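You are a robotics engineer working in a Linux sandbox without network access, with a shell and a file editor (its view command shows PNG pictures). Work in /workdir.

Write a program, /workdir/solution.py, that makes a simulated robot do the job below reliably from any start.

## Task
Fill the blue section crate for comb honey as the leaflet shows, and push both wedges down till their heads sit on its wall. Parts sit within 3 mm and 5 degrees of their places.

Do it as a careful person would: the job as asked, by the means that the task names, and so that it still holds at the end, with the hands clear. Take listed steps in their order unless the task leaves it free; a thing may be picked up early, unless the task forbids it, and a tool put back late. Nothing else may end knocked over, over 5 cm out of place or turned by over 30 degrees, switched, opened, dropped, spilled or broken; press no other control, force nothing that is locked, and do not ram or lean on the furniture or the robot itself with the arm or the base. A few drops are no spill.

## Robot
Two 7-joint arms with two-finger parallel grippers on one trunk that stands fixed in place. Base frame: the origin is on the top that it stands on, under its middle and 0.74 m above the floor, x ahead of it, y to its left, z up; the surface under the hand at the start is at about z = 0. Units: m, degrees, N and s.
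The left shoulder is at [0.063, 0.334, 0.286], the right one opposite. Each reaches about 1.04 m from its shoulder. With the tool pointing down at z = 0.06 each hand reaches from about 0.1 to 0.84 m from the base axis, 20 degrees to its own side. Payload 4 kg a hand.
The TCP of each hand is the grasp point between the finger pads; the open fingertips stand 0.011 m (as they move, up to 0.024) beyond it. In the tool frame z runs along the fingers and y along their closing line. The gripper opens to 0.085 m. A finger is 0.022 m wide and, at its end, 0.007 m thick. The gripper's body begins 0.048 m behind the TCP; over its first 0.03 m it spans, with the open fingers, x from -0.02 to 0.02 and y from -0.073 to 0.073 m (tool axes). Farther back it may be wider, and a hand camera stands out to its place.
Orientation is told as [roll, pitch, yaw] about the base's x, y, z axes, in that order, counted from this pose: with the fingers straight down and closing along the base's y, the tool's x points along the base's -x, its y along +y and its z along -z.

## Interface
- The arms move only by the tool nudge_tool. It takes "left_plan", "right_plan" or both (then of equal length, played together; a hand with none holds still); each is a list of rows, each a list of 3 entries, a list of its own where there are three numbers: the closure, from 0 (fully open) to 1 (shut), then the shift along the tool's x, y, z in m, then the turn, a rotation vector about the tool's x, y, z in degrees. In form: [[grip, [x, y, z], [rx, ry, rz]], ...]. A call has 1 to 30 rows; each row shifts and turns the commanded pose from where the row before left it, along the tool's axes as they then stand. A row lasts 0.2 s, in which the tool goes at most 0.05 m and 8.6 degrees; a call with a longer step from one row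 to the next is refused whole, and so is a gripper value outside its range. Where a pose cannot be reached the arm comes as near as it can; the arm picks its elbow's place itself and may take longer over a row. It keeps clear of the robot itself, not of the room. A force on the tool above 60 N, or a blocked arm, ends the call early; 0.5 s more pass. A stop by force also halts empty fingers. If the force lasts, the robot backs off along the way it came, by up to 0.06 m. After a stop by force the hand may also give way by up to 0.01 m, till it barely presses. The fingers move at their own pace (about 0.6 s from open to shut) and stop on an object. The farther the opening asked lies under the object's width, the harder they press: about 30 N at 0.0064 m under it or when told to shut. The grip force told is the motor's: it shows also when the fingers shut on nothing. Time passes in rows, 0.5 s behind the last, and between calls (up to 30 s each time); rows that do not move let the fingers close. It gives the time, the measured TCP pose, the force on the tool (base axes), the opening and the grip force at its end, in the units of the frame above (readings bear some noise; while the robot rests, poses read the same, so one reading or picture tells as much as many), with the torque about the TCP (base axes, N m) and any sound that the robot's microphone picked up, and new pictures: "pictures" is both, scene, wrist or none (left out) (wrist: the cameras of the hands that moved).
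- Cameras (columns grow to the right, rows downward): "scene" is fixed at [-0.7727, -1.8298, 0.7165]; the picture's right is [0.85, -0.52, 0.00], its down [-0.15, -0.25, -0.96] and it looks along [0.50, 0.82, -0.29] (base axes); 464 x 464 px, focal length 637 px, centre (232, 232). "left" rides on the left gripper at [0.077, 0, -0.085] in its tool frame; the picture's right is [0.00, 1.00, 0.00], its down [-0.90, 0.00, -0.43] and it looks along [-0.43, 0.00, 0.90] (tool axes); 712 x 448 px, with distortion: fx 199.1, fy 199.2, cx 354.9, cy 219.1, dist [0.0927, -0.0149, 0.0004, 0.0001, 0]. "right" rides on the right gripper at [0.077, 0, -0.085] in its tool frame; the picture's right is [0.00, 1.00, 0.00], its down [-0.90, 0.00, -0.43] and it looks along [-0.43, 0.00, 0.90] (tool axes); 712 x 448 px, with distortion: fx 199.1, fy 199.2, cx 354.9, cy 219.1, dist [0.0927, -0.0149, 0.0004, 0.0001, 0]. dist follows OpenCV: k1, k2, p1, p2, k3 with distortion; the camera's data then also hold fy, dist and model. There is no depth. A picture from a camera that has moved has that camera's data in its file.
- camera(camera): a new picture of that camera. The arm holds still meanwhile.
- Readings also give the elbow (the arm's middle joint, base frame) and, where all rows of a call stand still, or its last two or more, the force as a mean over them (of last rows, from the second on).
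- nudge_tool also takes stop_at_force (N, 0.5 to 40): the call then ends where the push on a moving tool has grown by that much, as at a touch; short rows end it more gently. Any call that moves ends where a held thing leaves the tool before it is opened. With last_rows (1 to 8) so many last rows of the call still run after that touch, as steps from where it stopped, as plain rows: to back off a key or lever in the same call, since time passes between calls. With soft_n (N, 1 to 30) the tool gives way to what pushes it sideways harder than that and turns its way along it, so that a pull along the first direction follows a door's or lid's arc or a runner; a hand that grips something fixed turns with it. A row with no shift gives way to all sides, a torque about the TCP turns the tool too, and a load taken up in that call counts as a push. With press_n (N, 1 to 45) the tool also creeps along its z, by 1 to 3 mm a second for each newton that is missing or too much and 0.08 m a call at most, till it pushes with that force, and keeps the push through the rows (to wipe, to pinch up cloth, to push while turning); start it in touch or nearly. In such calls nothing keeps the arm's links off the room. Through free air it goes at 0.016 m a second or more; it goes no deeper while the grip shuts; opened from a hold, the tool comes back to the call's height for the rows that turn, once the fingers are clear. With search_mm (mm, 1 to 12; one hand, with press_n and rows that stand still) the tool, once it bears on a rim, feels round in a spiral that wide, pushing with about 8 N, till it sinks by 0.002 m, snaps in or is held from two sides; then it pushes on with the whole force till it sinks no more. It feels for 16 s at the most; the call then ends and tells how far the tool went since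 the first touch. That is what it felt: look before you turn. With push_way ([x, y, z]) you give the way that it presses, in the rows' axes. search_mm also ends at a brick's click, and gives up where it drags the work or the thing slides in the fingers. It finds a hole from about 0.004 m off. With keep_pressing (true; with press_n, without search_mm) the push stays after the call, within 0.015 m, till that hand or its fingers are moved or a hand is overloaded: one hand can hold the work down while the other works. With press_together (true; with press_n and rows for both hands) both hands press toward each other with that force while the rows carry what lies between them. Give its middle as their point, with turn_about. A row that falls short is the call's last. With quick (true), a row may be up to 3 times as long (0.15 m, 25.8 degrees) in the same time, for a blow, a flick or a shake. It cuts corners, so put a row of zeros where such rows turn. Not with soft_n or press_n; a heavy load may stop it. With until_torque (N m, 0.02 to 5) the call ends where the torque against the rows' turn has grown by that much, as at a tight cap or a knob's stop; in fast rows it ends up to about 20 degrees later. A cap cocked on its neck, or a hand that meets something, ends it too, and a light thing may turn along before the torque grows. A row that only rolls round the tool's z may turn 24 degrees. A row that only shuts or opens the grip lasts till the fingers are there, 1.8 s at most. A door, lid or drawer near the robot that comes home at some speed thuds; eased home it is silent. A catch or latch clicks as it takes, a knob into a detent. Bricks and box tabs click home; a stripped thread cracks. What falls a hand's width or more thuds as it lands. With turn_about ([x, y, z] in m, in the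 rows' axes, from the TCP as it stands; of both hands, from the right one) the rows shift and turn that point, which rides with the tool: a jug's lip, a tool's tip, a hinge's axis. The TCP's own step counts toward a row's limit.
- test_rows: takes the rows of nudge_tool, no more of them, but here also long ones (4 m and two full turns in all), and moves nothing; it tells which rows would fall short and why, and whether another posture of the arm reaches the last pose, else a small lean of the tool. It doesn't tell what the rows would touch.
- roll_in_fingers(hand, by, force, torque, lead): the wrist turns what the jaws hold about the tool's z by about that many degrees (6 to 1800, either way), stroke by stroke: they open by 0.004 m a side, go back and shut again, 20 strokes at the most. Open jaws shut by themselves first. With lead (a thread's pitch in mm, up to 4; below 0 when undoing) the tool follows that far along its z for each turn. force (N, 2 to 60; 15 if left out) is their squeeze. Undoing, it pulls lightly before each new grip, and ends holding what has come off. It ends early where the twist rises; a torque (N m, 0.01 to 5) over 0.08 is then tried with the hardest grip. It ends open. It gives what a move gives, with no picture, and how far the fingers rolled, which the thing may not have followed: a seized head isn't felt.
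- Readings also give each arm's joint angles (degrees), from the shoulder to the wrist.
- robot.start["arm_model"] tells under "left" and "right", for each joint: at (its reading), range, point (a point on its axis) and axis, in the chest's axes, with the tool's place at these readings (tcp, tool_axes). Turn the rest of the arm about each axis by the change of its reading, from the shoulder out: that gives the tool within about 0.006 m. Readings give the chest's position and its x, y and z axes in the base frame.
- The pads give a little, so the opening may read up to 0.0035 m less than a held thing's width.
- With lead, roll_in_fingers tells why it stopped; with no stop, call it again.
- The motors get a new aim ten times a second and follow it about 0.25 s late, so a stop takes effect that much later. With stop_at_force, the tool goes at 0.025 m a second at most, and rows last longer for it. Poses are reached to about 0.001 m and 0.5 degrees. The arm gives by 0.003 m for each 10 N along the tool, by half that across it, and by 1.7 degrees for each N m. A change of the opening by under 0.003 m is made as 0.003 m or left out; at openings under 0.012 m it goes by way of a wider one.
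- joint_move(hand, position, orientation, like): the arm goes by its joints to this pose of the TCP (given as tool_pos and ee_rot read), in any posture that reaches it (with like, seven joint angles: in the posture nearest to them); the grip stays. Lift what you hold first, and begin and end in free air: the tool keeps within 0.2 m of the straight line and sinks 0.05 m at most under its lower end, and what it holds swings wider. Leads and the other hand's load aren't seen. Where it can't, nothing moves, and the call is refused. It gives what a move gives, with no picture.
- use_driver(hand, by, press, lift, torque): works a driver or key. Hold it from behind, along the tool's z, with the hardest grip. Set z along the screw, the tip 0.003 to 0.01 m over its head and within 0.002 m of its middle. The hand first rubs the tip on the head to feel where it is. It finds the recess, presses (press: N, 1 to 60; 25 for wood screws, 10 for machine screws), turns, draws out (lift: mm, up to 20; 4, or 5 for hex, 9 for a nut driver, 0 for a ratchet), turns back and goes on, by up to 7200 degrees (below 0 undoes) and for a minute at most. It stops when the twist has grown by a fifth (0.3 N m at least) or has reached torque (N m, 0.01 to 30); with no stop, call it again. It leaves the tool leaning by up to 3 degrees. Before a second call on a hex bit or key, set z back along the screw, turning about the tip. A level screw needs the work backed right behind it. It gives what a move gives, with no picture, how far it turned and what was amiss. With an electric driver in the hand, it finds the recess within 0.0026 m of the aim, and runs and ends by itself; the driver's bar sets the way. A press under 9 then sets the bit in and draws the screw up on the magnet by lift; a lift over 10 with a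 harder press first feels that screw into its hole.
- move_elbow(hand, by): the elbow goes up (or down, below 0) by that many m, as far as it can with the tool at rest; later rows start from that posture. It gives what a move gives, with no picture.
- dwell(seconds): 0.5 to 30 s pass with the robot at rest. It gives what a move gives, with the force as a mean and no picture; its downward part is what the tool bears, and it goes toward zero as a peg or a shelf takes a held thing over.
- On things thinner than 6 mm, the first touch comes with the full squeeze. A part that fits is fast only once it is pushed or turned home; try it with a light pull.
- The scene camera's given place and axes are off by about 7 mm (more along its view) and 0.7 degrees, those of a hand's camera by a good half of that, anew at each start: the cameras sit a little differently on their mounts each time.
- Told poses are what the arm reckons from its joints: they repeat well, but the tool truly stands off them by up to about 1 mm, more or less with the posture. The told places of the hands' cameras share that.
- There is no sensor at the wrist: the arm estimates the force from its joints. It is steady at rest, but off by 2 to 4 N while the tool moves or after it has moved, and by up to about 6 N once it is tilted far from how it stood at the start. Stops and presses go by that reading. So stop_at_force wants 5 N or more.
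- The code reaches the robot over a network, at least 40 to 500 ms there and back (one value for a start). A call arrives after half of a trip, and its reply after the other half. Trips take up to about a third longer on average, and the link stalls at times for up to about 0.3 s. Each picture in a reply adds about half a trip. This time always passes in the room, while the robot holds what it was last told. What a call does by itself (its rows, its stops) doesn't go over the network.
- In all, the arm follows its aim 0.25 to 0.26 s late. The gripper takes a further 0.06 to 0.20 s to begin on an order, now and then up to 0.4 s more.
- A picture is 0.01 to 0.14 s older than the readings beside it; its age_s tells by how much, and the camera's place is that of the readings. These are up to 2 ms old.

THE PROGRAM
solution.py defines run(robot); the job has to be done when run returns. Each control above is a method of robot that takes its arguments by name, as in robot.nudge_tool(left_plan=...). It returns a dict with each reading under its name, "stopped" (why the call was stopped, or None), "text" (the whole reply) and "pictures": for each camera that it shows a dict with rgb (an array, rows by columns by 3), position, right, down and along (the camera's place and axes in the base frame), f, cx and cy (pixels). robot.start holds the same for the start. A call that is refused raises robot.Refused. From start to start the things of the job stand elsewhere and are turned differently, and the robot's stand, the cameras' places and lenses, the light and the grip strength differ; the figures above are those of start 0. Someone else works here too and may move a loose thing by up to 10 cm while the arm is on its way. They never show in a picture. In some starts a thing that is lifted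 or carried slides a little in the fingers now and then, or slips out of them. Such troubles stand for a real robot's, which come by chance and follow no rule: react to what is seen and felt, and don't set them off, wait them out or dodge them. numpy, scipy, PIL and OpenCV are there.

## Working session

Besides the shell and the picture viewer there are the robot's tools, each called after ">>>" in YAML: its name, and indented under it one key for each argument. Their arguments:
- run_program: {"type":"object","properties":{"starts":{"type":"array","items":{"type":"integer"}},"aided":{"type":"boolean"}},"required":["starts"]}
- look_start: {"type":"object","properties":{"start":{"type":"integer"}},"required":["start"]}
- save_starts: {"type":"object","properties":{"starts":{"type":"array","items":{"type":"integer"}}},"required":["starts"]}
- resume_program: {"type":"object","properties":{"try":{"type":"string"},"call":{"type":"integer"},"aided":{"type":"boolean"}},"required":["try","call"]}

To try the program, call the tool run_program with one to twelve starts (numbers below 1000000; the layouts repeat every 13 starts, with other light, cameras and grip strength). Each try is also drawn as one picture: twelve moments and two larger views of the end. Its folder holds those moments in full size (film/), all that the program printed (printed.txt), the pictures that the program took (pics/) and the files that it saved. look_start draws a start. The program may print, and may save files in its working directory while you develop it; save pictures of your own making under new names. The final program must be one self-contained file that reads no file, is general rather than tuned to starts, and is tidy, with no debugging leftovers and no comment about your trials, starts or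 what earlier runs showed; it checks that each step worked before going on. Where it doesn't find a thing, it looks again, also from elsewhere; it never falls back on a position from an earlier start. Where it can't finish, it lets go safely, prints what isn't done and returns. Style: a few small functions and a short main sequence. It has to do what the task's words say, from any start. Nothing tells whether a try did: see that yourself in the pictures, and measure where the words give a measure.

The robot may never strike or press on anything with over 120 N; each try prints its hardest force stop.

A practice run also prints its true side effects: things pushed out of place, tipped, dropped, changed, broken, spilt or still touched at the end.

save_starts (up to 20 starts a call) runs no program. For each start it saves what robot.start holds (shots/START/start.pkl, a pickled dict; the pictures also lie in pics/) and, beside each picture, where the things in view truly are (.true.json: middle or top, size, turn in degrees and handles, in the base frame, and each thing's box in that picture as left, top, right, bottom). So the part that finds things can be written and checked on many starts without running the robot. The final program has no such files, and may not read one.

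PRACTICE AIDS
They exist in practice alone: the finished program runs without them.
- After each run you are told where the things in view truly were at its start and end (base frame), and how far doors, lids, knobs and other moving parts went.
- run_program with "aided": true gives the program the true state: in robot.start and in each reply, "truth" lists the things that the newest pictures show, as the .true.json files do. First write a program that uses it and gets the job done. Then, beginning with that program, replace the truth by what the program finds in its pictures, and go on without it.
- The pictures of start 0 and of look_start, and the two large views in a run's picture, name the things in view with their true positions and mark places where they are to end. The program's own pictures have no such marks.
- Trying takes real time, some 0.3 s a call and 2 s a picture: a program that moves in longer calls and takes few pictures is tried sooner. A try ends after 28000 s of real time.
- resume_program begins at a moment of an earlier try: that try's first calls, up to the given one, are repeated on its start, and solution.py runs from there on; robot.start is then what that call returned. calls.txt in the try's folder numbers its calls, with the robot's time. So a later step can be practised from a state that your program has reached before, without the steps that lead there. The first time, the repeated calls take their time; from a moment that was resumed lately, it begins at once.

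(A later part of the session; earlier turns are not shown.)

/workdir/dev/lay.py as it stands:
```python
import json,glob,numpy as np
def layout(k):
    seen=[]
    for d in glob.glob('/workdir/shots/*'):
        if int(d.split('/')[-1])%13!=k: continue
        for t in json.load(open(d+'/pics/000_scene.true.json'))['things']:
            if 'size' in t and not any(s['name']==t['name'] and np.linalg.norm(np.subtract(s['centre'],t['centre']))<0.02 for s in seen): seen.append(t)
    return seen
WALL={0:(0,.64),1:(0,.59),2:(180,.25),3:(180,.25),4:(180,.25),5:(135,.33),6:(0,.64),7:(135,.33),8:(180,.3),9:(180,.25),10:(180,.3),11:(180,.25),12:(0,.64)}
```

```bash
cd /workdir; cp -r src /tmp/src_nopush; awk 'length>120 && length<=125 {print FILENAME":"FNR": "$0}' src/*.py; cat dev/t_plan.py dev/lib.py dev/fake.py
```

```text
src/b_parts.py:20:         + [block(x, (-1.5, 1.5), z) for x in ((-94, -14), (14, 94)) for z in ((11.5, 18), (22, 34), (38, 50), (54, 74))]),
src/b_parts.py:81:     """The bench, in axes whose x runs out from the wall behind it, and how far out leaflets may stand along that wall."""
src/c_arms.py:28:     return Solid(mirrored(finger, 1) + [block((-20, 20), (-32, 32), (-80, -48)), block((-32, 32), (-42, 42), (-100, -72))])
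src/d_pictures.py:92:         return {name: np.uint8(255 * share * self.free) for name, share in colour_maps(self.rgb, self.camera.cast).items()}
src/d_pictures.py:138:     seen = np.vstack([sample(shades(view.rgb), view.project(strip))[view.shows("greenish", strip) > 0.9] for view in own])
src/ea_finding.py:14:         pixels, weight = view.project(grid), np.minimum(1, view.lens.focal[0] * 2 * MM / norm(grid - view.frame[:3, 3])) ** 2
src/ea_finding.py:15:         seen, total = seen + weight * sample(view.maps[material], pixels) / 255, total + weight * sample(view.free, pixels)
src/ea_finding.py:54:         if share > SEEN + 0.05 and abs(thing.pose[2, 3] - SIGNS[thing.kind][1]) < 0.006 and vacant(thing, [*others, *found]):
src/ea_finding.py:84:         plain[plain] = ~thing.shape.blocks_way(apply(inv(thing.pose), eye[None])[0], apply(inv(thing.pose), ends[plain]))
src/ea_finding.py:122:     return [T @ pose(z=-0.05 * (kind == "follower" and roll > 0)) @ turned(kind, roll=roll, yaw=yaw) for roll, yaw in turns]
src/f_robot.py:123:     """Postures to try on the way between two: above the ends, with the upper arm upright, then random ones ever farther off.
src/f_robot.py:177:     needs, at_ends = [(3, 1, 0), *care, (0.025, 0.002, 0.0005), (0.025, 0.002, 0.0005)], list(gaps(np.array([start, goal])))
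src/f_robot.py:221:         return View(self.arms[name].camera, picture["rgb"], self.arms[name].tool, rods, hands[name][0], [hands[other(name)]])
src/f_robot.py:289:                 worth = sample(arm.free, arm.camera.lens.pixels(local)[None])[0] * np.minimum(1, (0.35 / norm(local)) ** 2)
src/g_planning.py:19:         Each tight gap is entered one side at a time: the part is set lightly against that side before it passes the other.
src/g_planning.py:25:                     [at(away, y, 24, pitch=dip), at(against, y, 24, pitch=dip), at(against, y, 18)], [at(0, y, z + 0.3)]]
src/g_planning.py:73:         """How awkwardly the hand stands at a part in this pose: leaning, with its camera below, or coming from the side."""
src/g_planning.py:115:         poses += [stand.pose @ pose(z=stand.shape.high[2], yaw=yaw) @ at(0, 37, 1.5, roll=90) for yaw in range(0, 360, 30)
src/g_planning.py:124:         if cell.bench.clearance(Thing(part.kind, T).points).min() > 0.025 and cell.bench.depth(T[:3, 3]) < BENCH_WIDTH - 0.1:
src/g_planning.py:127:     return [Stop("a stop", part.kind, inv(crate) @ T) for T in poses if room.gap(Thing(part.kind, T).points).min() > -0.002]
src/g_planning.py:160:     A part that has fallen on the crate comes first. Where no part can go straight in, one goes to a stop from which it can;
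src/g_planning.py:170:         return Room(cell.bench, list({*(thing for thing in cell.things if [thing] != parts), *more}), cell.rest[other(hand)])
src/g_planning.py:175:         return passage(room(hand, [part]), hand, np.array(tools), grasp.width + GAPE, Thing(kind, inv(grasp.pose)).points)
src/g_planning.py:218:     """The hand, its posture above a wedge, and the tool pose at which shut fingertips have its head where it belongs."""
src/h_job.py:22:     """Finds the bench and the crate's whereabouts, and learns how the hands' cameras sit and see. Gives the views taken."""
src/h_job.py:52:             cell.things += find(views, model, missing(cell, kind), cell.things, cell.bench, cell.centre, 0.6, TURNED_MOUNT)
src/h_job.py:118:     """Measures a packed part against the crate, and tells whether it sits within a distance and an angle of its place."""
src/h_job.py:224:     """Brings the next part into the crate or nearer to it. If that fails with the part still in the hand, it goes back."""
exec(open('/workdir/dev/lib.py').read()); exec(open('/workdir/dev/fake.py').read())
import time
from multiprocessing import Pool
cv2.setNumThreads(1)
def setup(s):
    st=pickle.load(open(f'/workdir/shots/{s}/start.pkl','rb')); cell=Cell(Fake(st),leaflet_steps())
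    park_both(cell); cell.things=true_things(s)
    cell.bench=Bench(*pickle.load(open(sorted(glob.glob(f'/workdir/dev/bench{s%13}_*'))[0],'rb')))
    return cell
def one(s):
    t0=time.time(); out=[]
    try:
        cell=setup(s)
        for _ in range(8):
            p=plan_next(cell); arm=cell.arms[p.hand]
            tool=p.grasp.pose; tilt=np.degrees(np.arccos(-tool[2,2]))
            out.append(f"{p.hand[0]}{p.effort:.0f}/{tilt:.0f}")
            cell.park(cell.arms[other(p.hand)]); arm.grip(p.grasp.width+GAPE); cell.travel(arm,p.over_part)
            cell.things.remove(p.part); arm.empty=0; arm.load=Thing(p.part.kind,inv(p.grasp.pose)); cs=route(cell.room(arm.hand),arm.hand,arm.joints,p.over_place,arm.points(),arm.load)
            L=links(arm.hand,joint_line(cs,3))[2]@arm.load.pose; z,t=L[:,2,3].max()*100,np.degrees(np.arccos(L[:,2,2].clip(-1,1).min()))
            if z>15.5 or t>9: out[-1]+=f"(z{z:.0f},t{t:.0f})"
            arm.swing(p.over_place)
            tl=[cell.crate.pose@leg[-1] for leg in p.place.tools(p.flip@p.grasp.pose)]; w=post_watcher(cell,arm,tl)
            d=(w[0].tool@w[0].camera.mount)[:3,3]-tl[1][:3,3] if w else None
            out[-1]+=f"[{norm(d)*100:.0f},{abs(unit(d)@tl[1][:3,1]):.1f}]" if w else '[-]'; arm.load=None
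            cell.pack(p.place,p.place.pose)
        for w in cell.steps[-1]:
            h,q,T=plan_touch(cell,cell.crate.pose@w.pose@pose(z=.082)); out.append(f"P{h[0]}{np.degrees(np.arccos(-T[2,2].round(6))):.0f}")
    except Trouble as e: out.append(str(e))
    return f"{s%13} "+' '.join(out)+f' {time.time()-t0:.0f}s'
if __name__=='__main__':
  with Pool(2) as p:
    for l in p.imap(one,[int(a) for a in sys.argv[1:]] or [0,1,2,3,4,5,6,20,8,9,10,11,12]): print(l,flush=True)
import glob,pickle,sys,json
sys.path.insert(0,'/workdir/dev')
for f in sorted(glob.glob('/workdir/src/*.py')): exec(compile(open(f).read(),f,'exec'))
from lay import layout,WALL
np.set_printoptions(precision=3,suppress=True,linewidth=200)
from types import SimpleNamespace as NS
K={'section crate':'crate','honey section':'section','slotted separator':'separator','follower board':'follower','wedge':'wedge','wedge rack':'wedge rack','board rack':'board rack'}
def true_things(s):
    return [Thing(K[t['name']],pose(t['centre'][0],t['centre'][1],t['foot_top_z'][0],yaw=t['yaw'])) for t in layout(s%13) if K.get(t['name']) in SHAPES]
def load_run(run,which=None,told=False):
    """views of a run, rebuilt offline"""
    fs=sorted(glob.glob(f'/workdir/runs/{run}/v*.pkl')); cams={}; views=[]
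    for i,f in enumerate(fs):
        if i>2 and which is not None and i not in which: continue
        d=pickle.load(open(f,'rb')); n=d['name']
        if n not in cams: cams[n]=Camera(d['picture'],np.eye(4) if n=='scene' else d['arms'][n]['tool'])
        if which is not None and i not in which: continue
        c=NS(arms={h:NS(camera=cams.get(h),**a) for h,a in d['arms'].items()},scene_camera=cams.get('scene'))
        v=Cell.view(c,n,d['picture']); v.d=d; v.n=i; v.name=n
        if told and n!='scene': v.carrier=told_frame(d['picture'])@inv(cams[n].mount)
        views.append(v)
    return views
def draw(view,things,scale=2,others=(),box=None):
    im=cv2.resize(view.rgb[...,::-1].astype(np.uint8),None,fx=scale,fy=scale,interpolation=cv2.INTER_CUBIC)
    for t in things:
        tr=Trace(view,t,[*things,*others],2)
        if not tr.count: continue
        sure=tr.pull(np.zeros(12),0.5)[1]/tr.weight
        for p,s in zip((tr.pixels+0.5)*scale-0.5,sure): cv2.circle(im,tuple(int(round(x)) for x in p),0 if scale<3 else 1,(0,255,0) if s>0.5 else (255,0,255),-1)
    return im[::-1,::-1].copy() if view.camera.lens.size[0]>500 else im
def tile(ims,cols,out='/tmp/m.png'):
    H=max(i.shape[0] for i in ims);W=max(i.shape[1] for i in ims)
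    ims=[np.pad(i,((0,H-i.shape[0]),(0,W-i.shape[1]),(0,0))) for i in ims]
    while len(ims)%cols: ims.append(ims[0]*0)
    cv2.imwrite(out,np.vstack([np.hstack(ims[i:i+cols]) for i in range(0,len(ims),cols)]).astype(np.uint8))
def mmdeg(v): return np.r_[v[:3]*1000,np.degrees(v[3:])].round(2)
SURVEYS=sorted((g.split('/')[-1] for g in glob.glob('/workdir/runs/009_*')+glob.glob('/workdir/runs/010_*')),key=lambda r:int(r.split('start')[1])%13)
def start_of(run): return int(run.split('start')[1])
def load_view(run,n):
    """one view with the state it was taken in -> view, things, held"""
    import os
    run=glob.glob(f'/workdir/runs/{run}*')[0] if '/' not in run and not os.path.isdir(f'/workdir/runs/{run}') else f'/workdir/runs/{run}'
    d=pickle.load(open(f'{run}/v{n:03d}.pkl','rb')); name=d['name']; a=d['arms'][name]
    cam=Camera(d['picture'],a['tool']); cam.mount=a['mount']; cam.cast=a.get('cast',cam.cast)
    c=NS(arms={h:NS(camera=cam,**x) for h,x in d['arms'].items()})
    v=Cell.view(c,name,d['picture']); v.d=d; v.n=n; v.name=name
    things=[Thing(t[0],t[1],tuple(Thing(*c) for c in t[2]) if len(t)>2 else ()) for t in d['things']]
    return v,things,a['load'] and Thing(a['load'][0],a['tool']@a['load'][1])
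SHAPES['junk']=Solid([block((-1,1),(-1,1),(0,1))])
# kinematic stand-in for the robot, for offline checks of the planner
class Fake:
    class Refused(Exception): pass
    def __init__(s,start):
        s.start=start; s.st=dict(start); s.t=0
        s.T={h:pose(*start[h+'_tool_pos'],*start[h+'_ee_rot'])@DOWN for h in HANDS}
    def rep(s,h=None,q=None):
        if h:
            T=s.T[h]; s.st[h+'_tool_pos']=T[:3,3].tolist(); s.st[h+'_ee_rot']=Rotation.from_matrix((T@DOWN)[:3,:3]).as_euler('xyz',degrees=True).tolist()
            s.st[h+'_joint angles']=list(posture(h,T)[0] if q is None else q)
        s.st['time']=s.t; s.st['text']=''; return dict(s.st)
    def nudge_tool(s,**k):
        h='left' if 'left_plan' in k else 'right'; rows=k[h+'_plan']; assert 1<=len(rows)<=30
        for g,d,r in rows:
            assert norm(d)<=0.05 and norm(r)<=8.6,(d,r)
            s.T[h]=s.T[h]@twist(np.r_[d,np.radians(r)]); s.st[h+'_gripper_width']=0.085*(1-g); s.t+=0.2
        s.t+=0.7
        return s.rep(h)
    def test_rows(s,**k): return {'text':''}
    def joint_move(s,hand,position,orientation,like):
        s.T[hand]=pose(*position,*orientation)@DOWN; s.t+=4; return s.rep(hand,like)
    def dwell(s,seconds): s.t+=seconds; return s.rep()
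    def camera(s,camera): return {'pictures':{camera:s.start['pictures'][camera]}}
```

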